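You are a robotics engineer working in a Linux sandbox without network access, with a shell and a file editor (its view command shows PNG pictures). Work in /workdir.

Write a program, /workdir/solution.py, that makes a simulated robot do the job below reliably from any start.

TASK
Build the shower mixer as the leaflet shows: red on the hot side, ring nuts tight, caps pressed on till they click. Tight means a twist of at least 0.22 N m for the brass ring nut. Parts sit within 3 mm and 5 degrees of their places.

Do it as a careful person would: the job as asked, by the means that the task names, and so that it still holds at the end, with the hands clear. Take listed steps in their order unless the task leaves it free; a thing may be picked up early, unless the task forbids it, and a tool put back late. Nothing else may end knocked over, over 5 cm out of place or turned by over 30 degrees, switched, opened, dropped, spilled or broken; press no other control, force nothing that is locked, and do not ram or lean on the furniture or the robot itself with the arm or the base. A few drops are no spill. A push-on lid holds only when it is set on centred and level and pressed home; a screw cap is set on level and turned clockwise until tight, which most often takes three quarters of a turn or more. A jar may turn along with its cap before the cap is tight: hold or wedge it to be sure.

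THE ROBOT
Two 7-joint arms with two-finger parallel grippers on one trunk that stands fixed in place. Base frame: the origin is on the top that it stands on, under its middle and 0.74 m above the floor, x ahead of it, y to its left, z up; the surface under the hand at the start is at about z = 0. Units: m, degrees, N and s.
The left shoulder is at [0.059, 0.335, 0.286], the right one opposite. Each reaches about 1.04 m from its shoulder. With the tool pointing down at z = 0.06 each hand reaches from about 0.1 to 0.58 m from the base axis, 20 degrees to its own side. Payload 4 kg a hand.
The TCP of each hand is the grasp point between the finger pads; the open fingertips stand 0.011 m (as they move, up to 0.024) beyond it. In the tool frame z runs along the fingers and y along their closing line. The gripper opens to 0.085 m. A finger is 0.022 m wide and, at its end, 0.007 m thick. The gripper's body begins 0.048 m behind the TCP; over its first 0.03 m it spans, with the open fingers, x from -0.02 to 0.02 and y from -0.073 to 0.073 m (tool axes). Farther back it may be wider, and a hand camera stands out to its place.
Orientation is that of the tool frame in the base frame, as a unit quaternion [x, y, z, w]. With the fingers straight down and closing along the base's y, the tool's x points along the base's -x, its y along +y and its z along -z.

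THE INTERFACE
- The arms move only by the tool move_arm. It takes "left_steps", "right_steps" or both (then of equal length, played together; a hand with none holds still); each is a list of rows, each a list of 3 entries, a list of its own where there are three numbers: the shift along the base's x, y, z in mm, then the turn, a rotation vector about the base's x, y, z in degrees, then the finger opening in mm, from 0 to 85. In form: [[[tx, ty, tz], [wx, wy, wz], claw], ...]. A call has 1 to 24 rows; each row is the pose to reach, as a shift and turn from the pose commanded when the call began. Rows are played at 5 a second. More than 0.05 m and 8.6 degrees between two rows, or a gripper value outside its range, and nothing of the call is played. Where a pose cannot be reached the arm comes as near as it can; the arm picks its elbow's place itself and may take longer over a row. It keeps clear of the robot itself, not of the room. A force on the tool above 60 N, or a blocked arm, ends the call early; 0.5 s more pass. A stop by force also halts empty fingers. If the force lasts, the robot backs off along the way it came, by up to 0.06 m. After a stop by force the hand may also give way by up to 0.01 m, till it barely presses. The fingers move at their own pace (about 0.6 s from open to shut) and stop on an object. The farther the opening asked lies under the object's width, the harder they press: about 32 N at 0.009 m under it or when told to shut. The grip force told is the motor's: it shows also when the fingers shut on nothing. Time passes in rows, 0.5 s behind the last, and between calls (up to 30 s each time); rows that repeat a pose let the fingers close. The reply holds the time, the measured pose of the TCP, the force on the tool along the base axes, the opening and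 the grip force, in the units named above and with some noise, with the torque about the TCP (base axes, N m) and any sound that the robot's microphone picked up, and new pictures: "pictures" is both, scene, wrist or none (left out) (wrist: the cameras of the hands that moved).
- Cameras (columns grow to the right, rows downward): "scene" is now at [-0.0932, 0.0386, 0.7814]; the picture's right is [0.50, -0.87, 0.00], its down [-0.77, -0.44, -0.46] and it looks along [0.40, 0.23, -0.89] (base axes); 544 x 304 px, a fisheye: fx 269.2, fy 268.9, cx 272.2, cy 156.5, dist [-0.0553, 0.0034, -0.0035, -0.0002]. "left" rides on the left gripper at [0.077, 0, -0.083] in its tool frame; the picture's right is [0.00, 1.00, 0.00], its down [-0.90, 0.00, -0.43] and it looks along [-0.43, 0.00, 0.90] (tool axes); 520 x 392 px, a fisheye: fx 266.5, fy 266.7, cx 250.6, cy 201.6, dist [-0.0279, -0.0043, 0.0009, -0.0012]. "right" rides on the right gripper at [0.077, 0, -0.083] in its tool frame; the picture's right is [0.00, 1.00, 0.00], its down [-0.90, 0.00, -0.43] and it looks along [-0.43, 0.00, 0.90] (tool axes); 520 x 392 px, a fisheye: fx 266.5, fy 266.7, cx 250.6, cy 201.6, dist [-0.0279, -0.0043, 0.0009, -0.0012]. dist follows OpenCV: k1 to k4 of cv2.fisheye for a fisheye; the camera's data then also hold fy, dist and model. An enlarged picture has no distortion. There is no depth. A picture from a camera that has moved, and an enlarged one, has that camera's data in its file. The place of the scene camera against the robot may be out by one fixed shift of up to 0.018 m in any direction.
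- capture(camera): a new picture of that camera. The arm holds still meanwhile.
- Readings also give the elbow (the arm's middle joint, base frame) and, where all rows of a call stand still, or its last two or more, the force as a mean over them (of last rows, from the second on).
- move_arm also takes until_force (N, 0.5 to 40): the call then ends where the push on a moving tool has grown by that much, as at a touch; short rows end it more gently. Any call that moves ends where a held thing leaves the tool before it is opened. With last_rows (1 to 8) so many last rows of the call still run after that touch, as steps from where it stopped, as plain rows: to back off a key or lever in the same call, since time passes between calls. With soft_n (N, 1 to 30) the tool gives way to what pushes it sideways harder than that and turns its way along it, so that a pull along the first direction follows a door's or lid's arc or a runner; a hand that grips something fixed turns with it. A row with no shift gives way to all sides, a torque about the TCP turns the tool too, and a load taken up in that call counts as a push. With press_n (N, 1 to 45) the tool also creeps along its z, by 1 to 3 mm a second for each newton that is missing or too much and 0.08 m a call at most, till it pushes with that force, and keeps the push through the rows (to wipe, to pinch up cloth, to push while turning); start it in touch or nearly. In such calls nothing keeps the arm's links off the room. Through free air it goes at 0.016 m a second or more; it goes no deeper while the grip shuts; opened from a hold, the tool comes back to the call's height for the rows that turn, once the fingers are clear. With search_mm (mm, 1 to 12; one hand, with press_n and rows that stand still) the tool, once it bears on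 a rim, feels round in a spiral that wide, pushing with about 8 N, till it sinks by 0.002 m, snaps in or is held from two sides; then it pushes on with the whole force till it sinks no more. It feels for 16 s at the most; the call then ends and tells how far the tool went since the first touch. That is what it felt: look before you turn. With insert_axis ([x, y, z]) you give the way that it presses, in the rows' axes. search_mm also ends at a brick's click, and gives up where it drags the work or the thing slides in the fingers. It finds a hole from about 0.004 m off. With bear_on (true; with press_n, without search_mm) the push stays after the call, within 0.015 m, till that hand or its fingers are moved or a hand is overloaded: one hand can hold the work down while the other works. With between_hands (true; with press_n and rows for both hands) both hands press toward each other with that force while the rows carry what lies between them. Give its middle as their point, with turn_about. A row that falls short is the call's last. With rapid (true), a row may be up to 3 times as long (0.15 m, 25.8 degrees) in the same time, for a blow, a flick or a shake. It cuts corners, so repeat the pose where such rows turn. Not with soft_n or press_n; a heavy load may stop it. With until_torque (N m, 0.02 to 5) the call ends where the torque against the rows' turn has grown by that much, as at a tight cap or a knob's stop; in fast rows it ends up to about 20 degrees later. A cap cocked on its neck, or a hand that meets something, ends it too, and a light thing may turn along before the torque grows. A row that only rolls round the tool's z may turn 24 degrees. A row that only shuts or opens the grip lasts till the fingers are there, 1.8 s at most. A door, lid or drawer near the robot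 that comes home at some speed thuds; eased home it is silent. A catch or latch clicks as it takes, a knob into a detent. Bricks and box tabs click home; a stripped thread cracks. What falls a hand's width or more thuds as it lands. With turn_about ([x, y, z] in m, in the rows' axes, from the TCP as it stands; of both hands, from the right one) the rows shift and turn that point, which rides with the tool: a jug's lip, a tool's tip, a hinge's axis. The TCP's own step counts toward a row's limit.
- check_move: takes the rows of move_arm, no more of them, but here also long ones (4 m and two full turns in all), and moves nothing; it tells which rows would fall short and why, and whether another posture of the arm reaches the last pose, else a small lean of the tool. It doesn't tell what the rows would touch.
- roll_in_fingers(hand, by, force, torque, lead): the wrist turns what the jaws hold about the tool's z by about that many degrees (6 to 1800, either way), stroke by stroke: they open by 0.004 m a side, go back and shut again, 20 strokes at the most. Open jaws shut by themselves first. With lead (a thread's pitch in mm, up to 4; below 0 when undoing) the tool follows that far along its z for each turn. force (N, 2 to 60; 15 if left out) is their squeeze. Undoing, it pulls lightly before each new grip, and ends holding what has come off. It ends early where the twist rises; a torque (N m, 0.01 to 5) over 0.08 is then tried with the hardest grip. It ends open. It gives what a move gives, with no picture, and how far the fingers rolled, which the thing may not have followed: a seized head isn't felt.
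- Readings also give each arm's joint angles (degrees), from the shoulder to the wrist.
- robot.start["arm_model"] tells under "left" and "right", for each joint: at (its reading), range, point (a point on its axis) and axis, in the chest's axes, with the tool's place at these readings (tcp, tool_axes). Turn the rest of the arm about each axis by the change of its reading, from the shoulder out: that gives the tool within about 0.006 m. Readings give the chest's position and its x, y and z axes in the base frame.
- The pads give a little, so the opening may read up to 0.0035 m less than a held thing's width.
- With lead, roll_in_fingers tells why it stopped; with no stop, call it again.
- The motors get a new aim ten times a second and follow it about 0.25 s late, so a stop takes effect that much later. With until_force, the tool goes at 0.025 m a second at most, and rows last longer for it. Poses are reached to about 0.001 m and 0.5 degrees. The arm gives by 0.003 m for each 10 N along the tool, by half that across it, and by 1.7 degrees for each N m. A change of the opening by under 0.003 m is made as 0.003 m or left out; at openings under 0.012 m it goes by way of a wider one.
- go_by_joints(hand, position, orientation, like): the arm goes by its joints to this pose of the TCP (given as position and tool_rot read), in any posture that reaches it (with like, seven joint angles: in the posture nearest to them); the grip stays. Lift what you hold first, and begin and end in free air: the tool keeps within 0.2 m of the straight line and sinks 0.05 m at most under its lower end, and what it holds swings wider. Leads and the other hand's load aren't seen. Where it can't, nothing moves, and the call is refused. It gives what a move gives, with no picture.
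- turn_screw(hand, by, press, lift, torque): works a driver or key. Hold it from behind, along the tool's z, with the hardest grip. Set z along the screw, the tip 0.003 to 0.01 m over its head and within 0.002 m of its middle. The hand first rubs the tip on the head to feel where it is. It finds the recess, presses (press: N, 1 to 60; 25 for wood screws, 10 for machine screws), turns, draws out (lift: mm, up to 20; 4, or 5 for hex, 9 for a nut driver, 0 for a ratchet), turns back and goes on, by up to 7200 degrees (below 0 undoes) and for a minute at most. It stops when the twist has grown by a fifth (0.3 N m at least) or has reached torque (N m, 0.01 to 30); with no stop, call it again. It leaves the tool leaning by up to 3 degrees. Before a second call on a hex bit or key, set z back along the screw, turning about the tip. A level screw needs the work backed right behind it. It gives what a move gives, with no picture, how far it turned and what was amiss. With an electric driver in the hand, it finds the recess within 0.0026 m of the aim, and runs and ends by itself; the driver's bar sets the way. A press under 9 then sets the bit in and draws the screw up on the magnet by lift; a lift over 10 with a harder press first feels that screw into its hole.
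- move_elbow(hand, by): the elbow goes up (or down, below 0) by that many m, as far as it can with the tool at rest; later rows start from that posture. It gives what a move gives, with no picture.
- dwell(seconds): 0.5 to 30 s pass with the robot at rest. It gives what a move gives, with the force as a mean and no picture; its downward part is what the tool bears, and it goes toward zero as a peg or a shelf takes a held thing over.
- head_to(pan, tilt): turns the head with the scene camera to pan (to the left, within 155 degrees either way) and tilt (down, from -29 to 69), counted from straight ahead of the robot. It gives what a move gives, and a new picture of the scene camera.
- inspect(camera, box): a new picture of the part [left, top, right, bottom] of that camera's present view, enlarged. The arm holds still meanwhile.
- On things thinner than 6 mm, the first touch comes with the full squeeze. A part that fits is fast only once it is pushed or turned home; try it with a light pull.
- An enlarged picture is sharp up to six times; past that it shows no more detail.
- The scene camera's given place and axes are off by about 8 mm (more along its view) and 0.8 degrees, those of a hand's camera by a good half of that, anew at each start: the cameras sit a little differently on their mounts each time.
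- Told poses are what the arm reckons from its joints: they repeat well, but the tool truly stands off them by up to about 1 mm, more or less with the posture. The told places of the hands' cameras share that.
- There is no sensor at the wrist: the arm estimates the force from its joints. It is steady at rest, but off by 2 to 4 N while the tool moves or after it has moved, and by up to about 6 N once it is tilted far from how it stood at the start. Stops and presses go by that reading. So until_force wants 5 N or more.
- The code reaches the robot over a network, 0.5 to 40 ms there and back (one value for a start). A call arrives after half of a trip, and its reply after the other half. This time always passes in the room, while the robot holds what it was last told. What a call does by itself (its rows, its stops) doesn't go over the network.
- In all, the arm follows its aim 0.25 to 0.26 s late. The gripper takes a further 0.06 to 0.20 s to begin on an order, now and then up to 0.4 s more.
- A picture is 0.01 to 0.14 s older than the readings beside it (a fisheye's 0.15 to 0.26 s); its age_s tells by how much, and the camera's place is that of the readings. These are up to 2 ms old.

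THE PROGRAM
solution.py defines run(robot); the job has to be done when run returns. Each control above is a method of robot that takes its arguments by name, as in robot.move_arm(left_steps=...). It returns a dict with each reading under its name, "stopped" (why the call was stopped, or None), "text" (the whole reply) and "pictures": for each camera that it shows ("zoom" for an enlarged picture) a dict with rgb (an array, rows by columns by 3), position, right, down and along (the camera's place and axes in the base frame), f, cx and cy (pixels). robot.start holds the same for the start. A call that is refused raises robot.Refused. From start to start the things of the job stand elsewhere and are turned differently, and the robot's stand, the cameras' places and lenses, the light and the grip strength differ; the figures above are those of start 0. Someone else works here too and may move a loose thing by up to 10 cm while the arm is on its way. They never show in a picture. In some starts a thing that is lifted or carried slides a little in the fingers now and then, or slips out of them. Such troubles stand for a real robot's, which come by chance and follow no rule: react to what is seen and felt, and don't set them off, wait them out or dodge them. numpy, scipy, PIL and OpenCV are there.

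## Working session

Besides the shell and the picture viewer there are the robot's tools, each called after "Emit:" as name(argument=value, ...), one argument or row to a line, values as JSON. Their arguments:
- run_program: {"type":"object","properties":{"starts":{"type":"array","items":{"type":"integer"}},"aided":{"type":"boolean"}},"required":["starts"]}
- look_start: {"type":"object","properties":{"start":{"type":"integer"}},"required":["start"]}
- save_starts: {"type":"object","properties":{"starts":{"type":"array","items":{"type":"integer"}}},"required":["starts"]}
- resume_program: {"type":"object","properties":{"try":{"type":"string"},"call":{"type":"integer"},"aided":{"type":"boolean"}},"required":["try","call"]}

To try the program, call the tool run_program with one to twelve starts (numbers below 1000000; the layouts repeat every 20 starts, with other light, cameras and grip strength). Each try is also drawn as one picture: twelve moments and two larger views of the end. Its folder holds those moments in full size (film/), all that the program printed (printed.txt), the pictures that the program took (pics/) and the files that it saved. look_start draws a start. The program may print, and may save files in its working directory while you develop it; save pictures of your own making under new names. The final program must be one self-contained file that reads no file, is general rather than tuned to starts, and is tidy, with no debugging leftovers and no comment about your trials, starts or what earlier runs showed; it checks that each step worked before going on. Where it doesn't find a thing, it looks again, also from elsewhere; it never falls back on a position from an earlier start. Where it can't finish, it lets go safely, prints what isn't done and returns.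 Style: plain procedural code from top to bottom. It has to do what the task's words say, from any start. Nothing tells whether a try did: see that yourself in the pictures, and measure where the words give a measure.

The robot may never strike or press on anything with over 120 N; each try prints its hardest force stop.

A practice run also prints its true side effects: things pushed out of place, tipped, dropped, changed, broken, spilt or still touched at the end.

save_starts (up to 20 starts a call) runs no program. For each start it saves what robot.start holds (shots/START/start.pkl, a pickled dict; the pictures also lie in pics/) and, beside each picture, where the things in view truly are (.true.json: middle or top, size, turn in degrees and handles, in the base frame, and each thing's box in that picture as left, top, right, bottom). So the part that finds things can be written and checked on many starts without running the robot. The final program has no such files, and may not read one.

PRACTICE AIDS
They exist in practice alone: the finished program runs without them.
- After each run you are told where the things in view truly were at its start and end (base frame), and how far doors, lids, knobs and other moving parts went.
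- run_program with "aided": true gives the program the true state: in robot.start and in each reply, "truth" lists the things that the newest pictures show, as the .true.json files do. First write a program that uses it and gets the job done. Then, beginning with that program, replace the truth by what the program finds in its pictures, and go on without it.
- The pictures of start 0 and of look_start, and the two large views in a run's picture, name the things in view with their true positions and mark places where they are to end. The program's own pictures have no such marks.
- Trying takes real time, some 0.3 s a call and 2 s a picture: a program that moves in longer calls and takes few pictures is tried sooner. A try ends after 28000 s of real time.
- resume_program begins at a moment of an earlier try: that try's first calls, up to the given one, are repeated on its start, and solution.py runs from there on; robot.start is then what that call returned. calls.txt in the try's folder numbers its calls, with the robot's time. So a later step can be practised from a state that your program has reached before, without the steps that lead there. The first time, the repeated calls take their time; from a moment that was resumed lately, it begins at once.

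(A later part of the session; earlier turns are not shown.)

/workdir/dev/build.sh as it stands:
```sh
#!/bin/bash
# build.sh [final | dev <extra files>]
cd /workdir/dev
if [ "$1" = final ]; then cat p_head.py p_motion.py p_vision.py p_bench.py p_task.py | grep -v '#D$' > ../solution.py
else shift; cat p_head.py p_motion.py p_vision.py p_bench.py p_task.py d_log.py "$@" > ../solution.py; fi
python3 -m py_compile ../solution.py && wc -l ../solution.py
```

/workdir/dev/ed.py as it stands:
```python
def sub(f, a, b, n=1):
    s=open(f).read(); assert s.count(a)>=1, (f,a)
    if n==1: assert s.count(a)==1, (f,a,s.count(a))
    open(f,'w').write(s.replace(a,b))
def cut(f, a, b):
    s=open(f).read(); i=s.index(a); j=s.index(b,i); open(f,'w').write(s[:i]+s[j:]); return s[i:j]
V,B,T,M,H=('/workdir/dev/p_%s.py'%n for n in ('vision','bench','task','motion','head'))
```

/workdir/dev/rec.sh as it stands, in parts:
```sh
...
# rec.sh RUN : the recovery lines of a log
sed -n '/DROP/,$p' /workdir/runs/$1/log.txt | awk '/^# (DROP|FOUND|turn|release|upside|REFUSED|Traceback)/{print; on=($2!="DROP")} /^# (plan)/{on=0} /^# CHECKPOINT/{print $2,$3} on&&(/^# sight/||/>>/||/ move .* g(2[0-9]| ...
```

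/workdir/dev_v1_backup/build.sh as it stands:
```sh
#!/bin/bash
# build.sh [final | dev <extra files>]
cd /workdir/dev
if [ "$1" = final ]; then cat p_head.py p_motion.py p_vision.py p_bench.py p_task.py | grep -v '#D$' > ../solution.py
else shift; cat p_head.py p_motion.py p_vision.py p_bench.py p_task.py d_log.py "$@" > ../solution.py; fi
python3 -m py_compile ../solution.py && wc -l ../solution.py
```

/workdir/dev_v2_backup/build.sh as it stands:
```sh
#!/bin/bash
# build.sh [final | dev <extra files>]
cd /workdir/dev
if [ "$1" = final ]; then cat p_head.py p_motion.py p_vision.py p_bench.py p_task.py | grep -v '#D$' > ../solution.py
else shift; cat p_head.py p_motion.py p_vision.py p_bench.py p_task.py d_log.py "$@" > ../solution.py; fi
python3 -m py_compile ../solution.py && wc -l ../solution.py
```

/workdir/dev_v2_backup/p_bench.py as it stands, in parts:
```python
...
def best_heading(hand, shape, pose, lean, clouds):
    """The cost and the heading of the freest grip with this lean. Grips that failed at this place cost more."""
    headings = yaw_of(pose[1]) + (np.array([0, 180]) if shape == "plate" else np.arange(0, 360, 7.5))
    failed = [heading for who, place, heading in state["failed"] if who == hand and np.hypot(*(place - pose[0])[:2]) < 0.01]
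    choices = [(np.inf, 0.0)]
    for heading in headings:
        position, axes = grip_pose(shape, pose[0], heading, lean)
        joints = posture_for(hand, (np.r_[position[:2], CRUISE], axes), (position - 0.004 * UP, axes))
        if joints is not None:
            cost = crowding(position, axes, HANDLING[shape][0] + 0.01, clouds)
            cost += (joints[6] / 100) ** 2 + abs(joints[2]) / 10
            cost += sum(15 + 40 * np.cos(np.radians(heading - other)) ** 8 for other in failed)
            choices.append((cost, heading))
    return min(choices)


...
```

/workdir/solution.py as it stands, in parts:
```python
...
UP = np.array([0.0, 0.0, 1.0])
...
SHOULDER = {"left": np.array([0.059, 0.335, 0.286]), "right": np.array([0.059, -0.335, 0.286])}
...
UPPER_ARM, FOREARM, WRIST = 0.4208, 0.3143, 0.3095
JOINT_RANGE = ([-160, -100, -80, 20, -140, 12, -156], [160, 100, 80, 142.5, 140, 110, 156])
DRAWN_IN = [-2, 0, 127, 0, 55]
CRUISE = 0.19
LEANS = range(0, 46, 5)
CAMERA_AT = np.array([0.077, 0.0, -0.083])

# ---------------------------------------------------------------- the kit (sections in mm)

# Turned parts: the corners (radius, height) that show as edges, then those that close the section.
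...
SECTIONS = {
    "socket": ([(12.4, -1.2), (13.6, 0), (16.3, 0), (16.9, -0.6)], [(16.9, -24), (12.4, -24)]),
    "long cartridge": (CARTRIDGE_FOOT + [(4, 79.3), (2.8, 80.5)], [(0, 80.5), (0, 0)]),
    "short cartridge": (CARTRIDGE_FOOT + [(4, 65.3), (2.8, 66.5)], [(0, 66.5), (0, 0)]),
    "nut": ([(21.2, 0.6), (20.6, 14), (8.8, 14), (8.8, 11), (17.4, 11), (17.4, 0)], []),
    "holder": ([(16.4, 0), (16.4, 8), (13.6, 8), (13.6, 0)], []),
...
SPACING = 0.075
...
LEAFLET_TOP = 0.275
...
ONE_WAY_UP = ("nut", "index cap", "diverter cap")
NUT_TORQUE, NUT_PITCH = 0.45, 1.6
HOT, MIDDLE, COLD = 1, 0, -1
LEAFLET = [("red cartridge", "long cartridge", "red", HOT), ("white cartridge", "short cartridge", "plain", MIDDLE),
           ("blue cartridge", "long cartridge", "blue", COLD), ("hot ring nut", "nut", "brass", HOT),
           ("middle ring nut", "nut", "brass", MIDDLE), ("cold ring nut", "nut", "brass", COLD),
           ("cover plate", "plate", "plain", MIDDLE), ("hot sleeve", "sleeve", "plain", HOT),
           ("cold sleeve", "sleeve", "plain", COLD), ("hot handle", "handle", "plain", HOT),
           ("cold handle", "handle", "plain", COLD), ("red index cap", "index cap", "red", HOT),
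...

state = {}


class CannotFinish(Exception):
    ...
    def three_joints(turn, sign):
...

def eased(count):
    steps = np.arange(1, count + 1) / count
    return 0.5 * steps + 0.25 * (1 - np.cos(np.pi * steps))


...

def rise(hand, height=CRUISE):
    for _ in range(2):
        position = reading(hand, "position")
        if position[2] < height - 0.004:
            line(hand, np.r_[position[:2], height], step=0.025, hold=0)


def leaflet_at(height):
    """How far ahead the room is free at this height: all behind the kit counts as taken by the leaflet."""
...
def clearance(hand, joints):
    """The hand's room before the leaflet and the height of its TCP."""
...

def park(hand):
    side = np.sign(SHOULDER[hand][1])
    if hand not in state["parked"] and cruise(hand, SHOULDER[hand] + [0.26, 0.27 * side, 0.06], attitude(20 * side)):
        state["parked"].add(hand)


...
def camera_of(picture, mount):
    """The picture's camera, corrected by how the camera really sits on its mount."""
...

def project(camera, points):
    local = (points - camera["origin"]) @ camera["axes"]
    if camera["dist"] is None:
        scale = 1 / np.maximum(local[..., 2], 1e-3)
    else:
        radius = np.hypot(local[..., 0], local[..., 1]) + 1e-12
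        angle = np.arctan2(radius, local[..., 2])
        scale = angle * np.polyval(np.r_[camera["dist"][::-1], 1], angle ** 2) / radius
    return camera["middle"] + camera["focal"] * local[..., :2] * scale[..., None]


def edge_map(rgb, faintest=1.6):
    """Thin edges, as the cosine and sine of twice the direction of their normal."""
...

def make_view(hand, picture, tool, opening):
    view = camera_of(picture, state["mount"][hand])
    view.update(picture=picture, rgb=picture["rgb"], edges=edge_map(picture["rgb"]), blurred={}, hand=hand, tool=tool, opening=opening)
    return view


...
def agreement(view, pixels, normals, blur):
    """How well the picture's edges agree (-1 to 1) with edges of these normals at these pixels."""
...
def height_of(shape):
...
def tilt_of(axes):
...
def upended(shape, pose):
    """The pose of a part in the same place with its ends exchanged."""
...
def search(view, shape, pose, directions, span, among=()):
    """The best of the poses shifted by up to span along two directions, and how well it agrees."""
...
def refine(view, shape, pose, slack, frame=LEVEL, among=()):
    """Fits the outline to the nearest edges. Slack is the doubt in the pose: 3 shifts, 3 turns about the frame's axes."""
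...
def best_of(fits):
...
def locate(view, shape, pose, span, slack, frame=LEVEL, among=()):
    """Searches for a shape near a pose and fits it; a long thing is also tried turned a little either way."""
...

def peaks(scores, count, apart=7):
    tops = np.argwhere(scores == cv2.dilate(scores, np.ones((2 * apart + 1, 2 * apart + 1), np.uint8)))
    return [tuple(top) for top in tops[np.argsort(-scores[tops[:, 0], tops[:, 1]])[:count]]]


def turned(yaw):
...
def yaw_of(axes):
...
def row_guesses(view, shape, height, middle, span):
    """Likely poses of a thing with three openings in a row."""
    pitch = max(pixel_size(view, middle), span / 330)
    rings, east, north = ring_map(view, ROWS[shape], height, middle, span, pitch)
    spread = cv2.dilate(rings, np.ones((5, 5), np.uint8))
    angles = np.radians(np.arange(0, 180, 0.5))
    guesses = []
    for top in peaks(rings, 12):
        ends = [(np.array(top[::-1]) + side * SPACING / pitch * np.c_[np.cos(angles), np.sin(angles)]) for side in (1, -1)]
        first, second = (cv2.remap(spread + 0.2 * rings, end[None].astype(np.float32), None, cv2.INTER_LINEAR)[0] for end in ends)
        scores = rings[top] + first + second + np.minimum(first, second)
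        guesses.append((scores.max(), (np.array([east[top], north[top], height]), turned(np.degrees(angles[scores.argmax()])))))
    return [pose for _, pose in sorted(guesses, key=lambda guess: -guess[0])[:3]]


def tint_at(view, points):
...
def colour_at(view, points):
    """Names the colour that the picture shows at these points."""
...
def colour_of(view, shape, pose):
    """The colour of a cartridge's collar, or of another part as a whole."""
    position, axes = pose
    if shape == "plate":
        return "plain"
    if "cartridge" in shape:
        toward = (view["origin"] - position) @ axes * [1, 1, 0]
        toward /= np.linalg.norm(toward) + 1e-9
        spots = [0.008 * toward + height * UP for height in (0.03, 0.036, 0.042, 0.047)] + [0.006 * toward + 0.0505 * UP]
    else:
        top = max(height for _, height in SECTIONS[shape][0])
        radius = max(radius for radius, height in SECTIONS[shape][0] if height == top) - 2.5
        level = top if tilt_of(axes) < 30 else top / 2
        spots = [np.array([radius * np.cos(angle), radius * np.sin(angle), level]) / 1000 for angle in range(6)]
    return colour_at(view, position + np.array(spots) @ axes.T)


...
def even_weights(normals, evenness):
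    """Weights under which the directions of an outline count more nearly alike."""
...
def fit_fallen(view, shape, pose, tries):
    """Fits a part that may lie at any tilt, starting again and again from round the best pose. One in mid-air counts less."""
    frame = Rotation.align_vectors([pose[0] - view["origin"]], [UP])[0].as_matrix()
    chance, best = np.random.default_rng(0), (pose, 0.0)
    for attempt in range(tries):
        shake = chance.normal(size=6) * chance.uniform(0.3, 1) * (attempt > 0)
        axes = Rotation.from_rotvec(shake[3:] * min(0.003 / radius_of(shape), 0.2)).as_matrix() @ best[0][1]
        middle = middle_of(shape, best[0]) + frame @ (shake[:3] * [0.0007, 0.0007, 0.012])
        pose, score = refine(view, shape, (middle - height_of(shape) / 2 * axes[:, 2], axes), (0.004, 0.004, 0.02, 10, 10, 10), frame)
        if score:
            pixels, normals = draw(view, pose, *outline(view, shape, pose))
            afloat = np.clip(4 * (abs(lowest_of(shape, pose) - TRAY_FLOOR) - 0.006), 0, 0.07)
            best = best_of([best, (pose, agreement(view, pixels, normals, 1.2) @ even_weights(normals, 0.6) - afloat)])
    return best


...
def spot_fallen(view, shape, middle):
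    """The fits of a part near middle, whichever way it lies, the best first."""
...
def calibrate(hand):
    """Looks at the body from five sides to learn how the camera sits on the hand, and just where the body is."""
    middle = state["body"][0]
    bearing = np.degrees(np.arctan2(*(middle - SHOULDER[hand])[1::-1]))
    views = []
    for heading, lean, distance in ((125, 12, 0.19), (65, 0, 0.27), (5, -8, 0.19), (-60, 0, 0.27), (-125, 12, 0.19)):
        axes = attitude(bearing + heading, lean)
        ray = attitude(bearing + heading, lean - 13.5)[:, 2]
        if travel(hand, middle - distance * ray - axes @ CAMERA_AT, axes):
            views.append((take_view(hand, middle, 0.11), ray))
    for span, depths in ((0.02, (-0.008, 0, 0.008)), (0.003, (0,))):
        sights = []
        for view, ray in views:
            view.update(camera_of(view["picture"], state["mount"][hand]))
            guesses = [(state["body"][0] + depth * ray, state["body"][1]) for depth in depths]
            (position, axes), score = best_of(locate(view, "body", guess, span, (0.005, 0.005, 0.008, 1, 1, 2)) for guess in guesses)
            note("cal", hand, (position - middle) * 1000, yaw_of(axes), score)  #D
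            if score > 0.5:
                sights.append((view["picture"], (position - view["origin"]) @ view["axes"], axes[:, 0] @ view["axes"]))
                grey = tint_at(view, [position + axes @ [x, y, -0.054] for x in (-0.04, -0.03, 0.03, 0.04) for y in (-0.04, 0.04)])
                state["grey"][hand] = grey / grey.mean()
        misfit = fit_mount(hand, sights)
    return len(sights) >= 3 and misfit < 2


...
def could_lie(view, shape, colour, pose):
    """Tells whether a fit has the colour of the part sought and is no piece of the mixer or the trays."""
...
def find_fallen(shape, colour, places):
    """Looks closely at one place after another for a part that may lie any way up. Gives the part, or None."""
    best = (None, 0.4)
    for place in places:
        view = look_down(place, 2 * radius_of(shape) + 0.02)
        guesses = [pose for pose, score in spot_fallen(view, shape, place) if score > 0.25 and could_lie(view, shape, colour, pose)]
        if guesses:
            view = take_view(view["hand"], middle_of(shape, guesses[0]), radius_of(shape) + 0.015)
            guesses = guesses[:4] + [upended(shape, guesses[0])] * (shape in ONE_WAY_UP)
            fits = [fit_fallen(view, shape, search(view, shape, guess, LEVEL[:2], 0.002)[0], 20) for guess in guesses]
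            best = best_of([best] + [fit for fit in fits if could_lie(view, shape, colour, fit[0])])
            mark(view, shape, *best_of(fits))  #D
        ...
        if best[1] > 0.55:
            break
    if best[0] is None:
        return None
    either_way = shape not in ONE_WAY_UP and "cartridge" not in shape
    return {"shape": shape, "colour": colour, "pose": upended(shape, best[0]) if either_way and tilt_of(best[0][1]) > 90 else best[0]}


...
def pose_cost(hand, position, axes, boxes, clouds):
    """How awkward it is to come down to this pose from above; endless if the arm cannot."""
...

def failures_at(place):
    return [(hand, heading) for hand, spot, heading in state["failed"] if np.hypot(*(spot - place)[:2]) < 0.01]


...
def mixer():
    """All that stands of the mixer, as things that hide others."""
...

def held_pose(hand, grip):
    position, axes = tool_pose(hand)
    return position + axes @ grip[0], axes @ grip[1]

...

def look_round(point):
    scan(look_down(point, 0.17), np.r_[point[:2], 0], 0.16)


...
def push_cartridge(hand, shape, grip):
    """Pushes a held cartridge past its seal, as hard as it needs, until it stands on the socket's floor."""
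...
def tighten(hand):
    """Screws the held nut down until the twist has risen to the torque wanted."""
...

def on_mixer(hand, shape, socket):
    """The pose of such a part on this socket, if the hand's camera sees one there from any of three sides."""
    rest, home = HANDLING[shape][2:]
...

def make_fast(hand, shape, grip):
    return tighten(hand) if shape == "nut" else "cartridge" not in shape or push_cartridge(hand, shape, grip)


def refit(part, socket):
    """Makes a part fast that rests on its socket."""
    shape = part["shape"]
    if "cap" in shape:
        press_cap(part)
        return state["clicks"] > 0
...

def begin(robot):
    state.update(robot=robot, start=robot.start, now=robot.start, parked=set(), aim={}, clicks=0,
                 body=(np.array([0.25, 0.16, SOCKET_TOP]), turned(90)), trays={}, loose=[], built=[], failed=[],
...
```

View /workdir/runs/031_start13/film.png

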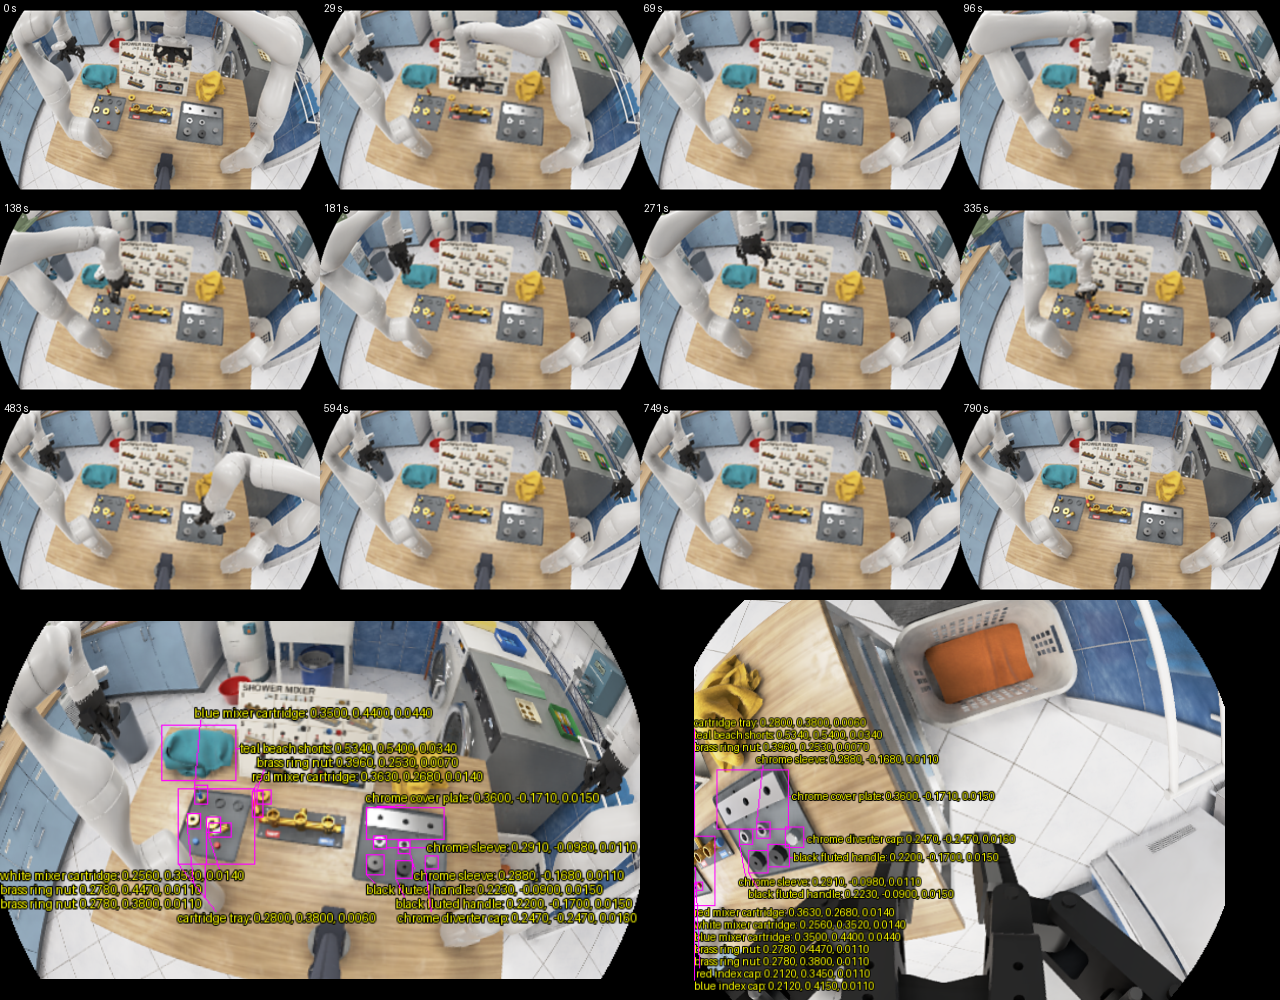

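View /workdir/runs/031_start6/film.png

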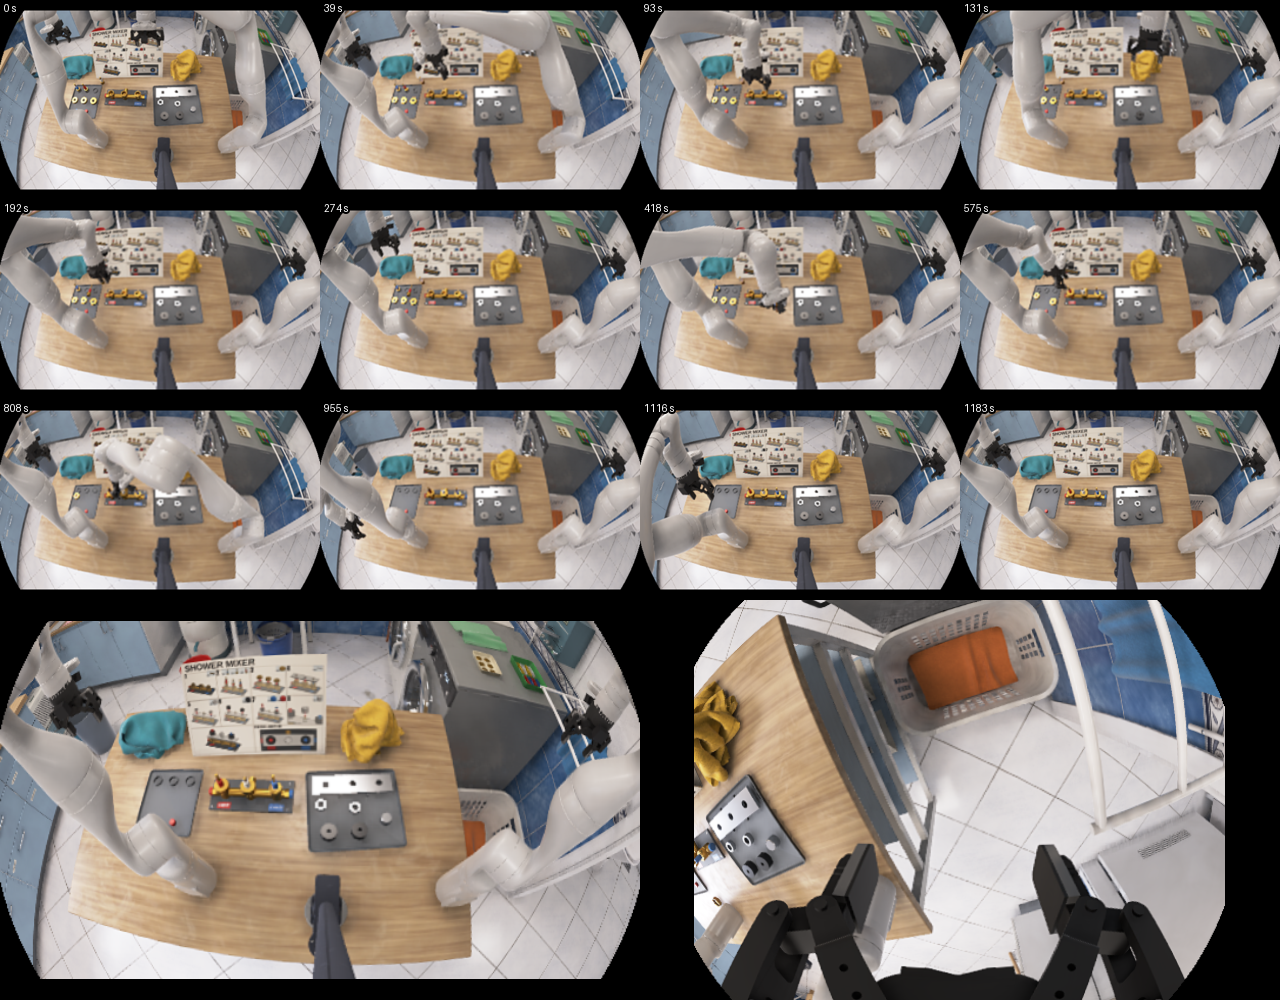

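```bash
cd /workdir && sed -n '/DROP nut/,$p' runs/031_start6/log.txt | sed -E 's/ T\[[^]]*\]//; s/ e[0-9.]+ / /; s/stopped in row//; s/\{.until_force.: 7\}//' | cut -c1-170 | grep -E "changed|fallen|FOUND|REFUSED|view|sight|turn" | sed -n '1,60p' | awk '/ view /{v=$3; next} {print v, $0}'
```

```text
78 # REFUSED go_by_joints it found no way there; nothing moved
79 # REFUSED go_by_joints it found no way there; nothing moved
80 # REFUSED go_by_joints it found no way there; nothing moved
87 # changed ([128 387], [292 126], [297 308], [351 579], [369 380], [295 219], [293 577], [299 270], [343 493], [355 552], [318 381], [281 382], [248 381], [348 439])
89 # fallen ([122.8 378.7 14.99], 29.04, 0.6344) ([120.2 378.6 5.636], 179.5, 0.6127) ([122.9 378.8 15.45], 28.59, 0.6255) ([122.9 378.8 15.21], 29.05, 0.6242) ([123.7 378.4
89 # FOUND nut [122.8 378.7 15] 29 TRUE ()
89 # turn nut [0.1194 0.3785 0.008872] 29.04 ((71.82, left, -10, 21.37, 0), (75.39, left, 10, 148.9, 0), (78.83, left, 20, 201.4, 0))
90 # sight nut [121.9 380.1 8.873] [2.439 1.551 0.001175] 32.67 0.4933
91 # sight nut [125.1 382.6 7.976] [3.277 2.527 -0.8964] 39.25 0.1016
91 # turn nut [0.1219 0.3801 0.008873] 32.67 ((109.9, left, -10, 345.2, 0), (114.4, left, 10, 165.2, 0), (126, left, 20, 172.7, 0))
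91 # REFUSED go_by_joints it found no way there; nothing moved
91 # turn nut [0.1219 0.3801 0.008873] 32.67 ((133.9, left, -10, 45.17, 0), (138.7, left, 10, 225.2, 0), (141.8, left, 20, 225.2, 0))
92 # sight nut [120.9 382.1 2.4] [-0.9901 2.021 -6.473] 32.7 0.4617
93 # sight nut [119.4 378.4 1.653] [-1.455 -3.672 -0.7464] 33.61 0.146
93 # turn nut [0.1209 0.3821 0.0024] 32.7 ((188.3, left, -10, 349.8, 0), (188.6, left, 10, 184.8, 0), (195.5, left, 20, 184.8, 0))
93 # REFUSED go_by_joints it found no way there; nothing moved
93 # turn nut [0.1209 0.3821 0.0024] 32.7 ((203.6, left, -10, 49.84, 0), (207.4, left, 10, 229.8, 0), (226.8, left, 20, 229.8, 0))
94 # sight nut [121 381.7 1.936] [0.1772 -0.3885 -0.4634] 32.27 0.4731
95 # sight nut [116.5 376.6 -0.7114] [-4.585 -5.059 -2.648] 34.02 0.1288
95 # turn nut [0.121 0.3817 0.001936] 32.27 ((232, left, -10, 64.83, 0), (233.1, left, 10, 244.8, 0), (256.9, left, 20, 184.8, 0))
96 # sight nut [120.5 379.8 1.157] [-0.5245 -1.906 -0.7793] 33.51 0.48
97 # sight nut [121.4 380.4 6.127] [0.8984 0.6305 4.97] 38.66 0.1604
97 # turn nut [0.1205 0.3798 0.001157] 33.51 ((209.7, left, 10, 266.2, 0), (213.9, left, -10, 86.2, 0), (248.1, left, 20, 258.7, 0))
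97 # REFUSED go_by_joints it found no way there; nothing moved
97 # turn nut [0.1205 0.3798 0.001157] 33.51 ((264.7, left, 10, 266.2, 0), (268.9, left, -10, 86.2, 0), (300.4, left, 20, 258.7, 0))
97 # REFUSED go_by_joints it found no way there; nothing moved
103 # changed ([129 388], [294 128], [296 309], [299 270], [327 578], [294 219], [342 491], [367 380], [369 578], [354 553], [317 382], [228 379], [256 380], [392 494], [347 
```

```bash
cd /workdir && python3 - <<'E'
exec(open('/workdir/dev/ed.py').read())
sub(V, '''    """Fits a part that may lie at any tilt, starting again and again from round the best pose. One in mid-air counts less."""
''', '''    """Fits a part that may lie at any tilt, starting again and again from round the best pose.

    A pose counts less if the part would hang in the air or need something to lean on.
    """
''')
sub(V, '''            best = best_of([best, (pose, agreement(view, pixels, normals, 1.2) @ even_weights(normals, 0.6) - afloat)])
''', '''            askew = 0.06 * np.sin(np.radians(2 * tilt_of(pose[1]))) ** 2
            score = agreement(view, pixels, normals, 1.2) @ even_weights(normals, 0.6)
            best = best_of([best, (pose, score - afloat - askew)])
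''')
E
dev/build.sh final; awk 'length>125{print FILENAME": "FNR": "length}' solution.py | wc -l; awk 'length>120' solution.py | wc -l; awk 'length>120{print FNR": "$0}' solution.py; python3 -m pyflakes solution.py 2>&1 | head
```

```text
1405 ../solution.py
21
37
49: COLOURS = {"long cartridge": ("red", "blue"), "short cartridge": ("plain",), "nut": ("brass",), "index cap": ("red", "blue")}
105:     upper = Rotation.from_rotvec(np.radians(swivel) * wrist / reach) * Rotation.from_euler("ZY", [np.arctan2(wrist[1], wrist[0]), lift])
112:     joints = np.r_[three_joints(upper.as_matrix(), np.sign(lift)), elbow, three_joints(lower.as_matrix().T @ axes * [-1, -1, 1], 1)]
123:     return SHOULDER[hand] + upper.apply(UPPER_ARM * UP) + lower.apply(FOREARM * UP) + tool.apply(WRIST * UP), tool.as_matrix()
198:     points = position + np.array([[-0.115, 0, 0.03], [0.115, 0, 0.03], [0, 0, 0.05], CAMERA_AT, [0, 0, -WRIST]]) @ axes.T
199:     gaps = np.maximum(leaflet_at(points[:, 2]) - points[:, 0], points[:, 2] - LEAFLET_TOP) - [0.02, 0.02, 0.05, 0.05, 0.06]
211:         worst = min((clearance(hand, joints) - needed).min() for leg in zip(stops, stops[1:]) for joints in np.linspace(*leg, 12))
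258:     return float(np.interp(opening, [0, 0.016, 0.03, 0.043, 0.056, 0.085], [0.0241, 0.0244, 0.0236, 0.0222, 0.0199, 0.011]))
266:         for width, thickness, front, back in ((0.011, 0.0075, 0, 0.007), (0.011, 0.014, 0.007, 0.04), (0.015, 0.035, 0.04, 0.072)):
312:     view.update(picture=picture, rgb=picture["rgb"], edges=edge_map(picture["rgb"]), blurred={}, hand=hand, tool=tool, opening=opening)
370:     return 0.115 if shape == "plate" else max(max(radius for radius, _ in SECTIONS[shape][0]) / 1000, height_of(shape) / 2)
414:     return np.concatenate([np.c_[radius * np.cos(angle), radius * np.sin(angle), 0 * angle + height] for radius, height in rings])
444:             nearest = np.clip(-(starts[:, :2] * directions[:, :2]).sum(1) / ((directions[:, :2] ** 2).sum(1) + 1e-9), 0, 0.1)
513:     """Fits the outline to the nearest edges. Slack is the doubt in the pose: 3 shifts, 3 turns about the frame's axes."""
545:     start, _ = best_of(search(view, shape, (pose[0], turned(turn) @ pose[1]), frame.T[:2], span, among) for turn in turns)
559:         total = total + (cv2.filter2D(edges[..., 0], -1, ring * np.cos(angle)) + cv2.filter2D(edges[..., 1], -1, ring * np.sin(angle)))
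585:         ends = [(np.array(top[::-1]) + side * SPACING / pitch * np.c_[np.cos(angles), np.sin(angles)]) for side in (1, -1)]
586:         first, second = (cv2.remap(spread + 0.2 * rings, end[None].astype(np.float32), None, cv2.INTER_LINEAR)[0] for end in ends)
588:         guesses.append((scores.max(), (np.array([east[top], north[top], height]), turned(np.degrees(angles[scores.argmax()])))))
614:         spots = [0.008 * toward + height * UP for height in (0.03, 0.036, 0.042, 0.047)] + [0.006 * toward + 0.0505 * UP]
667:         pose, score = refine(view, shape, (middle - height_of(shape) / 2 * axes[:, 2], axes), (0.004, 0.004, 0.02, 10, 10, 10), frame)
702:         poses.append((view["origin"] + swing @ (nearness * sight_line - height_of(shape) / 2 * axes[:, 2]), swing @ axes))
751:             ends = [colour_at(view, position + np.array([[side * x, 0, -0.022] for x in (0.113, 0.115, 0.117)]) @ turned_axes.T)
770:     fit = least_squares(errors, np.r_[np.zeros(6), position[:2], np.radians(yaw_of(axes))], x_scale=0.001, loss="soft_l1")
791:             (position, axes), score = best_of(locate(view, "body", guess, span, (0.005, 0.005, 0.008, 1, 1, 2)) for guess in guesses)
794:                 grey = tint_at(view, [position + axes @ [x, y, -0.054] for x in (-0.04, -0.03, 0.03, 0.04) for y in (-0.04, 0.04)])
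901:         guesses = [pose for pose, score in spot_fallen(view, shape, place) if score > 0.25 and could_lie(view, shape, colour, pose)]
912:     return {"shape": shape, "colour": colour, "pose": upended(shape, best[0]) if either_way and tilt_of(best[0][1]) > 90 else best[0]}
949:     """The tool's pose for holding a part, turned and leaning so in the part's own axes, and whether the pads get enough of it."""
960:     return position + lift * UP, axes, lift < 0.01 and axes[2, 0] > -0.65 and (shape == "plate" or abs(axes[2, 1]) < 0.3)
976:             choices.append((cost + sum(15 + 40 * np.cos(np.radians(heading - other)) ** 8 for other in failed), heading))
991:             plans.append((first + second + 0.4 * lean + 4 * (hand in state["parked"]), hand, lean, pick_heading, place_heading))
1029:                 plans.append((pose_cost(hand, position, axes, boxes, clouds) + 30 * abs(spot[1]) + 10 * (spot[2] > 0), position, axes))
1046:     """Takes a close look at a part and renews its pose. Tells whether it is there and lies the way it was thought to."""
1218:     """Sights the held part and its place in one picture, then lowers it. Gives its grip once it rests there, or None."""
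1241:         found, score = locate(view, base, base_pose, 0.004, (0.001, 0.001, 0.0002, 0, 0, 0), among=others + [(shape, held_pose(hand, grip))])
1310:         pose, score = best_of(locate(view, shape, guess, 0.004, (0.002, 0.002, 0.003, 1, 1, 1), among=mixer()) for guess in guesses)
python3.13: No module named pyflakes
```

```bash
cd /workdir && cp -r dev dev_v3_pre_tidy && python3 - <<'E'
exec(open('/workdir/dev/ed.py').read())
sub(H, '''COLOURS = {"long cartridge": ("red", "blue"), "short cartridge": ("plain",), "nut": ("brass",), "index cap": ("red", "blue")}''',
'''COLOURS = {"long cartridge": ("red", "blue"), "short cartridge": ("plain",), "nut": ("brass",),
           "index cap": ("red", "blue")}''')
sub(H, '''DRAWN_IN = [-2, 0, 127, 0, 55]
CRUISE = 0.19
LEANS = range(0, 46, 5)
CAMERA_AT = np.array([0.077, 0.0, -0.083])
''', '''DRAWN_IN = [-2, 0, 127, 0, 55]  # joints 2 to 6 with the hand held high and near the shoulder
CRUISE = 0.19  # the height at which the TCP travels
LEANS = range(0, 46, 5)  # how far from upright the tool may hold a standing part
CAMERA_AT = np.array([0.077, 0.0, -0.083])
''')
sub(H, '''NUT_TORQUE, NUT_PITCH = 0.45, 1.6
HOT, MIDDLE, COLD = 1, 0, -1
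LEAFLET''', '''NUT_TORQUE, NUT_PITCH = 0.45, 1.6  # N m, mm
HOT, MIDDLE, COLD = 1, 0, -1
# The leaflet's steps: name, shape, colour, socket.
LEAFLET''')
sub(H, '''
state = {}
''', '''
# What is known of the robot and the bench so far. A pose is (position, axes); a part's position is its foot.
state = {}
''')
sub(M, '''    upper = Rotation.from_rotvec(np.radians(swivel) * wrist / reach) * Rotation.from_euler("ZY", [np.arctan2(wrist[1], wrist[0]), lift])
''', '''    elbow_up = Rotation.from_euler("ZY", [np.arctan2(wrist[1], wrist[0]), lift])
    upper = Rotation.from_rotvec(np.radians(swivel) * wrist / reach) * elbow_up
''')
sub(M, '''    joints = np.r_[three_joints(upper.as_matrix(), np.sign(lift)), elbow, three_joints(lower.as_matrix().T @ axes * [-1, -1, 1], 1)]
''', '''    joints = np.r_[three_joints(upper.as_matrix(), np.sign(lift)), elbow,
                   three_joints(lower.as_matrix().T @ axes * [-1, -1, 1], 1)]
''')
sub(M, '''    return SHOULDER[hand] + upper.apply(UPPER_ARM * UP) + lower.apply(FOREARM * UP) + tool.apply(WRIST * UP), tool.as_matrix()
''', '''    position = SHOULDER[hand] + upper.apply(UPPER_ARM * UP) + lower.apply(FOREARM * UP) + tool.apply(WRIST * UP)
    return position, tool.as_matrix()
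''')
sub(M, '''    points = position + np.array([[-0.115, 0, 0.03], [0.115, 0, 0.03], [0, 0, 0.05], CAMERA_AT, [0, 0, -WRIST]]) @ axes.T
    gaps = np.maximum(leaflet_at(points[:, 2]) - points[:, 0], points[:, 2] - LEAFLET_TOP) - [0.02, 0.02, 0.05, 0.05, 0.06]
''', '''    extremes = np.array([[-0.115, 0, 0.03], [0.115, 0, 0.03], [0, 0, 0.05], CAMERA_AT, [0, 0, -WRIST]])
    x, _, z = (position + extremes @ axes.T).T
    gaps = np.maximum(leaflet_at(z) - x, z - LEAFLET_TOP) - [0.02, 0.02, 0.05, 0.05, 0.06]
''')
sub(M, '''        worst = min((clearance(hand, joints) - needed).min() for leg in zip(stops, stops[1:]) for joints in np.linspace(*leg, 12))
''', '''        worst = min((clearance(hand, joints) - needed).min()
                    for leg in zip(stops, stops[1:]) for joints in np.linspace(*leg, 12))
''')
sub(M, '''    return float(np.interp(opening, [0, 0.016, 0.03, 0.043, 0.056, 0.085], [0.0241, 0.0244, 0.0236, 0.0222, 0.0199, 0.011]))
''', '''    return float(np.interp(opening, [0, 0.016, 0.03, 0.043, 0.056, 0.085],
                           [0.0241, 0.0244, 0.0236, 0.0222, 0.0199, 0.011]))
''')
sub(M, '''        for width, thickness, front, back in ((0.011, 0.0075, 0, 0.007), (0.011, 0.014, 0.007, 0.04), (0.015, 0.035, 0.04, 0.072)):
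''', '''        for width, thickness, front, back in FINGER:
''')
sub(H, '''CAMERA_AT = np.array([0.077, 0.0, -0.083])
''', '''CAMERA_AT = np.array([0.077, 0.0, -0.083])
# The lengths of a finger: half width, thickness, and where each begins and ends behind the tip.
FINGER = ((0.011, 0.0075, 0, 0.007), (0.011, 0.014, 0.007, 0.04), (0.015, 0.035, 0.04, 0.072))
''')
sub(M, '''def eased(count):
''', '''def eased(count):
    """Shares of a way, closer together at both ends."""
''')
sub(M, '''def rise(hand, height=CRUISE):
''', '''def rise(hand, height=CRUISE):
    """Goes straight up to this height, unless the hand is higher already."""
''')
sub(M, '''def park(hand):
''', '''def park(hand):
    """Takes the hand out to its own side, clear of the work."""
''')
sub(V, '''def make_view(hand, picture, tool, opening):
    view = camera_of(picture, state["mount"][hand])
    view.update(picture=picture, rgb=picture["rgb"], edges=edge_map(picture["rgb"]), blurred={}, hand=hand, tool=tool, opening=opening)
    return view
''', '''def make_view(hand, picture, tool, opening):
    """A picture with its camera, its edges and how the hand stood."""
    return dict(camera_of(picture, state["mount"][hand]), picture=picture, rgb=picture["rgb"],
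                edges=edge_map(picture["rgb"]), blurred={}, hand=hand, tool=tool, opening=opening)
''')
sub(V, '''def project(camera, points):
''', '''def project(camera, points):
    """The pixels at which the camera sees these points."""
''')
sub(V, '''    return 0.115 if shape == "plate" else max(max(radius for radius, _ in SECTIONS[shape][0]) / 1000, height_of(shape) / 2)
''', '''    if shape == "plate":
        return 0.115
    return max(max(radius for radius, _ in SECTIONS[shape][0]) / 1000, height_of(shape) / 2)
''')
sub(V, '''    return np.concatenate([np.c_[radius * np.cos(angle), radius * np.sin(angle), 0 * angle + height] for radius, height in rings])
''', '''    circle = np.c_[np.cos(angle), np.sin(angle), 0 * angle]
    return np.concatenate([radius * circle + height * UP for radius, height in rings])
''')
sub(V, '''            nearest = np.clip(-(starts[:, :2] * directions[:, :2]).sum(1) / ((directions[:, :2] ** 2).sum(1) + 1e-9), 0, 0.1)
            near = ~result & (np.linalg.norm(starts[:, :2] + nearest[:, None] * directions[:, :2], axis=1) < 0.029)
''', '''            across = directions[:, :2]
            nearest = np.clip(-(starts[:, :2] * across).sum(1) / ((across ** 2).sum(1) + 1e-9), 0, 0.1)
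            near = ~result & (np.linalg.norm(starts[:, :2] + nearest[:, None] * across, axis=1) < 0.029)
''')
sub(V, '''    """Fits the outline to the nearest edges. Slack is the doubt in the pose: 3 shifts, 3 turns about the frame's axes."""
''', '''    """Fits the outline to the nearest edges. Gives the pose and how well it agrees.

    Slack is the doubt in the pose: three shifts along the frame's axes, three turns about them.
    """
''')
sub(V, '''    start, _ = best_of(search(view, shape, (pose[0], turned(turn) @ pose[1]), frame.T[:2], span, among) for turn in turns)
''', '''    start, _ = best_of(search(view, shape, (pose[0], turned(turn) @ pose[1]), frame.T[:2], span, among)
                       for turn in turns)
''')
sub(V, '''        total = total + (cv2.filter2D(edges[..., 0], -1, ring * np.cos(angle)) + cv2.filter2D(edges[..., 1], -1, ring * np.sin(angle)))
''', '''        total = total + cv2.filter2D(edges[..., 0], -1, ring * np.cos(angle))
        total = total + cv2.filter2D(edges[..., 1], -1, ring * np.sin(angle))
''')
sub(V, '''def peaks(scores, count, apart=7):
''', '''def peaks(scores, count, apart=7):
    """The indices of the highest peaks of a map."""
''')
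sub(V, '''    spread = cv2.dilate(rings, np.ones((5, 5), np.uint8))
    angles = np.radians(np.arange(0, 180, 0.5))
    guesses = []
    for top in peaks(rings, 12):
        ends = [(np.array(top[::-1]) + side * SPACING / pitch * np.c_[np.cos(angles), np.sin(angles)]) for side in (1, -1)]
        first, second = (cv2.remap(spread + 0.2 * rings, end[None].astype(np.float32), None, cv2.INTER_LINEAR)[0] for end in ends)
        scores = rings[top] + first + second + np.minimum(first, second)
        guesses.append((scores.max(), (np.array([east[top], north[top], height]), turned(np.degrees(angles[scores.argmax()])))))
''', '''    spread = cv2.dilate(rings, np.ones((5, 5), np.uint8)) + 0.2 * rings
    yaws = np.arange(0, 180, 0.5)
    steps = SPACING / pitch * np.c_[np.cos(np.radians(yaws)), np.sin(np.radians(yaws))]
    guesses = []
    for top in peaks(rings, 12):
        ends = (np.array(top[::-1]) + [steps, -steps]).astype(np.float32)
        first, second = cv2.remap(spread, ends, None, cv2.INTER_LINEAR)
        scores = rings[top] + first + second + np.minimum(first, second)
        guesses.append((scores.max(), (np.array([east[top], north[top], height]), turned(yaws[scores.argmax()]))))
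''')
sub(V, '''        spots = [0.008 * toward + height * UP for height in (0.03, 0.036, 0.042, 0.047)] + [0.006 * toward + 0.0505 * UP]
''', '''        spots = [0.008 * toward + height * UP for height in (0.03, 0.036, 0.042, 0.047)]
        spots.append(0.006 * toward + 0.0505 * UP)
''')
sub(V, '''        pose, score = refine(view, shape, (middle - height_of(shape) / 2 * axes[:, 2], axes), (0.004, 0.004, 0.02, 10, 10, 10), frame)
''', '''        guess = (middle - height_of(shape) / 2 * axes[:, 2], axes)
        pose, score = refine(view, shape, guess, (0.004, 0.004, 0.02, 10, 10, 10), frame)
''')
sub(V, '''        poses.append((view["origin"] + swing @ (nearness * sight_line - height_of(shape) / 2 * axes[:, 2]), swing @ axes))
''', '''        foot = view["origin"] + swing @ (nearness * sight_line - height_of(shape) / 2 * axes[:, 2])
        poses.append((foot, swing @ axes))
''')
sub(B, '''            ends = [colour_at(view, position + np.array([[side * x, 0, -0.022] for x in (0.113, 0.115, 0.117)]) @ turned_axes.T)
                    for side in (HOT, COLD)]
''', '''            ends = [colour_at(view, [position + turned_axes @ [side * x, 0, -0.022] for x in (0.113, 0.115, 0.117)])
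                    for side in (HOT, COLD)]
''')
sub(B, '''    fit = least_squares(errors, np.r_[np.zeros(6), position[:2], np.radians(yaw_of(axes))], x_scale=0.001, loss="soft_l1")
''', '''    guess = np.r_[np.zeros(6), position[:2], np.radians(yaw_of(axes))]
    fit = least_squares(errors, guess, x_scale=0.001, loss="soft_l1")
''')
sub(B, '''            (position, axes), score = best_of(locate(view, "body", guess, span, (0.005, 0.005, 0.008, 1, 1, 2)) for guess in guesses)
''', '''            (position, axes), score = best_of(locate(view, "body", guess, span, (0.005, 0.005, 0.008, 1, 1, 2))
                                              for guess in guesses)
''')
sub(B, '''                grey = tint_at(view, [position + axes @ [x, y, -0.054] for x in (-0.04, -0.03, 0.03, 0.04) for y in (-0.04, 0.04)])
''', '''                grey = tint_at(view, [position + axes @ [x, y, -0.054]
                                      for x in (-0.04, -0.03, 0.03, 0.04) for y in (-0.04, 0.04)])
''')
sub(B, '''    """Looks at the body from five sides to learn how the camera sits on the hand, and just where the body is."""
''', '''    """Looks at the body from five sides. Tells whether the views agree.

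    They show just where the body is, how the camera sits on the hand and, by the grey foot plate, its colour cast.
    """
''')
sub(B, '''        guesses = [pose for pose, score in spot_fallen(view, shape, place) if score > 0.25 and could_lie(view, shape, colour, pose)]
''', '''        guesses = [pose for pose, score in spot_fallen(view, shape, place)
                   if score > 0.25 and could_lie(view, shape, colour, pose)]
''')
sub(B, '''    if best[0] is None:
        return None
    either_way = shape not in ONE_WAY_UP and "cartridge" not in shape
    return {"shape": shape, "colour": colour, "pose": upended(shape, best[0]) if either_way and tilt_of(best[0][1]) > 90 else best[0]}
''', '''    pose = best[0]
    if pose and tilt_of(pose[1]) > 90 and shape not in ONE_WAY_UP and "cartridge" not in shape:
        pose = upended(shape, pose)
    return pose and {"shape": shape, "colour": colour, "pose": pose}
''')
sub(B, '''    """The tool's pose for holding a part, turned and leaning so in the part's own axes, and whether the pads get enough of it."""
''', '''    """The tool's pose for holding a part, turned and leaning so in the part's axes, and whether that hold will do."""
''')
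sub(B, '''    return position + lift * UP, axes, lift < 0.01 and axes[2, 0] > -0.65 and (shape == "plate" or abs(axes[2, 1]) < 0.3)
''', '''    jaws_level = shape == "plate" or abs(axes[2, 1]) < 0.3
    return position + lift * UP, axes, lift < 0.01 and axes[2, 0] > -0.65 and jaws_level
''')
sub(B, '''            choices.append((cost + sum(15 + 40 * np.cos(np.radians(heading - other)) ** 8 for other in failed), heading))
''', '''            cost += sum(15 + 40 * np.cos(np.radians(heading - other)) ** 8 for other in failed)
            choices.append((cost, heading))
''')
sub(B, '''            plans.append((first + second + 0.4 * lean + 4 * (hand in state["parked"]), hand, lean, pick_heading, place_heading))
''', '''            cost = first + second + 0.4 * lean + 4 * (hand in state["parked"])
            plans.append((cost, hand, lean, pick_heading, place_heading))
''')
sub(B, '''                plans.append((pose_cost(hand, position, axes, boxes, clouds) + 30 * abs(spot[1]) + 10 * (spot[2] > 0), position, axes))
''', '''                cost = pose_cost(hand, position, axes, boxes, clouds) + 30 * abs(spot[1]) + 10 * (spot[2] > 0)
                plans.append((cost, position, axes))
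''')
sub(B, '''def failures_at(place):
''', '''def failures_at(place):
    """The hands and headings with which a grip has gone wrong at this place."""
''')
sub(T, '''    """Takes a close look at a part and renews its pose. Tells whether it is there and lies the way it was thought to."""
''', '''    """Takes a close look at a part and renews its pose. Tells whether it is there and lies as expected."""
''')
sub(T, '''    """Sights the held part and its place in one picture, then lowers it. Gives its grip once it rests there, or None."""
''', '''    """Sights the held part and its place together, then lowers it. Gives its grip once it rests there, or None."""
''')
sub(T, '''        found, score = locate(view, base, base_pose, 0.004, (0.001, 0.001, 0.0002, 0, 0, 0), among=others + [(shape, held_pose(hand, grip))])
''', '''        found, score = locate(view, base, base_pose, 0.004, (0.001, 0.001, 0.0002, 0, 0, 0),
                              among=others + [(shape, held_pose(hand, grip))])
''')
sub(T, '''        pose, score = best_of(locate(view, shape, guess, 0.004, (0.002, 0.002, 0.003, 1, 1, 1), among=mixer()) for guess in guesses)
''', '''        pose, score = best_of(locate(view, shape, guess, 0.004, (0.002, 0.002, 0.003, 1, 1, 1), among=mixer())
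                              for guess in guesses)
''')
sub(T, '''def make_fast(hand, shape, grip):
    return tighten(hand) if shape == "nut" else "cartridge" not in shape or push_cartridge(hand, shape, grip)


''', '')
sub(T, '''def on_mixer(hand, shape, socket):
''', '''def make_fast(hand, shape, grip):
    """Tightens a held nut or pushes a held cartridge home; plate, sleeves and handles only rest."""
    if shape == "nut":
        return tighten(hand)
    return "cartridge" not in shape or push_cartridge(hand, shape, grip)


def on_mixer(hand, shape, socket):
''')
sub(T, '''def held_pose(hand, grip):
''', '''def held_pose(hand, grip):
    """The pose of the held part; its grip is its pose in the tool's axes."""
''')
sub(T, '''def look_round(point):
''', '''def look_round(point):
    """Renews the list of loose parts round a point."""
''')
sub(T, '''def begin(robot):
''', '''# ---------------------------------------------------------------- the job

def begin(robot):
''')
E
dev/build.sh final; awk 'length>120{print FNR": "$0}' solution.py; python3 - <<'E'
import ast,re
s=open('/workdir/solution.py').read(); t=ast.parse(s)
names=[n.name for n in t.body if isinstance(n,(ast.FunctionDef,ast.ClassDef))]+[x.id for n in t.body if isinstance(n,ast.Assign) for tg in n.targets for x in ast.walk(tg) if isinstance(x,ast.Name)]
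for n in names:
    if len(re.findall(r'\b'+n+r'\b',s))<2: print('unused',n)
# unused locals
for f in t.body:
    if isinstance(f,ast.FunctionDef):
        st={x.id for x in ast.walk(f) if isinstance(x,ast.Name) and isinstance(x.ctx,ast.Store)}|{a.arg for a in f.args.args}
        ld={x.id for x in ast.walk(f) if isinstance(x,ast.Name) and isinstance(x.ctx,ast.Load)}
        if st-ld-{'_'}: print(f.name, st-ld-{'_'})
print([f.name for f in t.body if isinstance(f,ast.FunctionDef) and not ast.get_docstring(f) and len(f.body)>2])
E
```

```text
1455 ../solution.py
unused run
offer {'attempt', 'home'}
['run']
```

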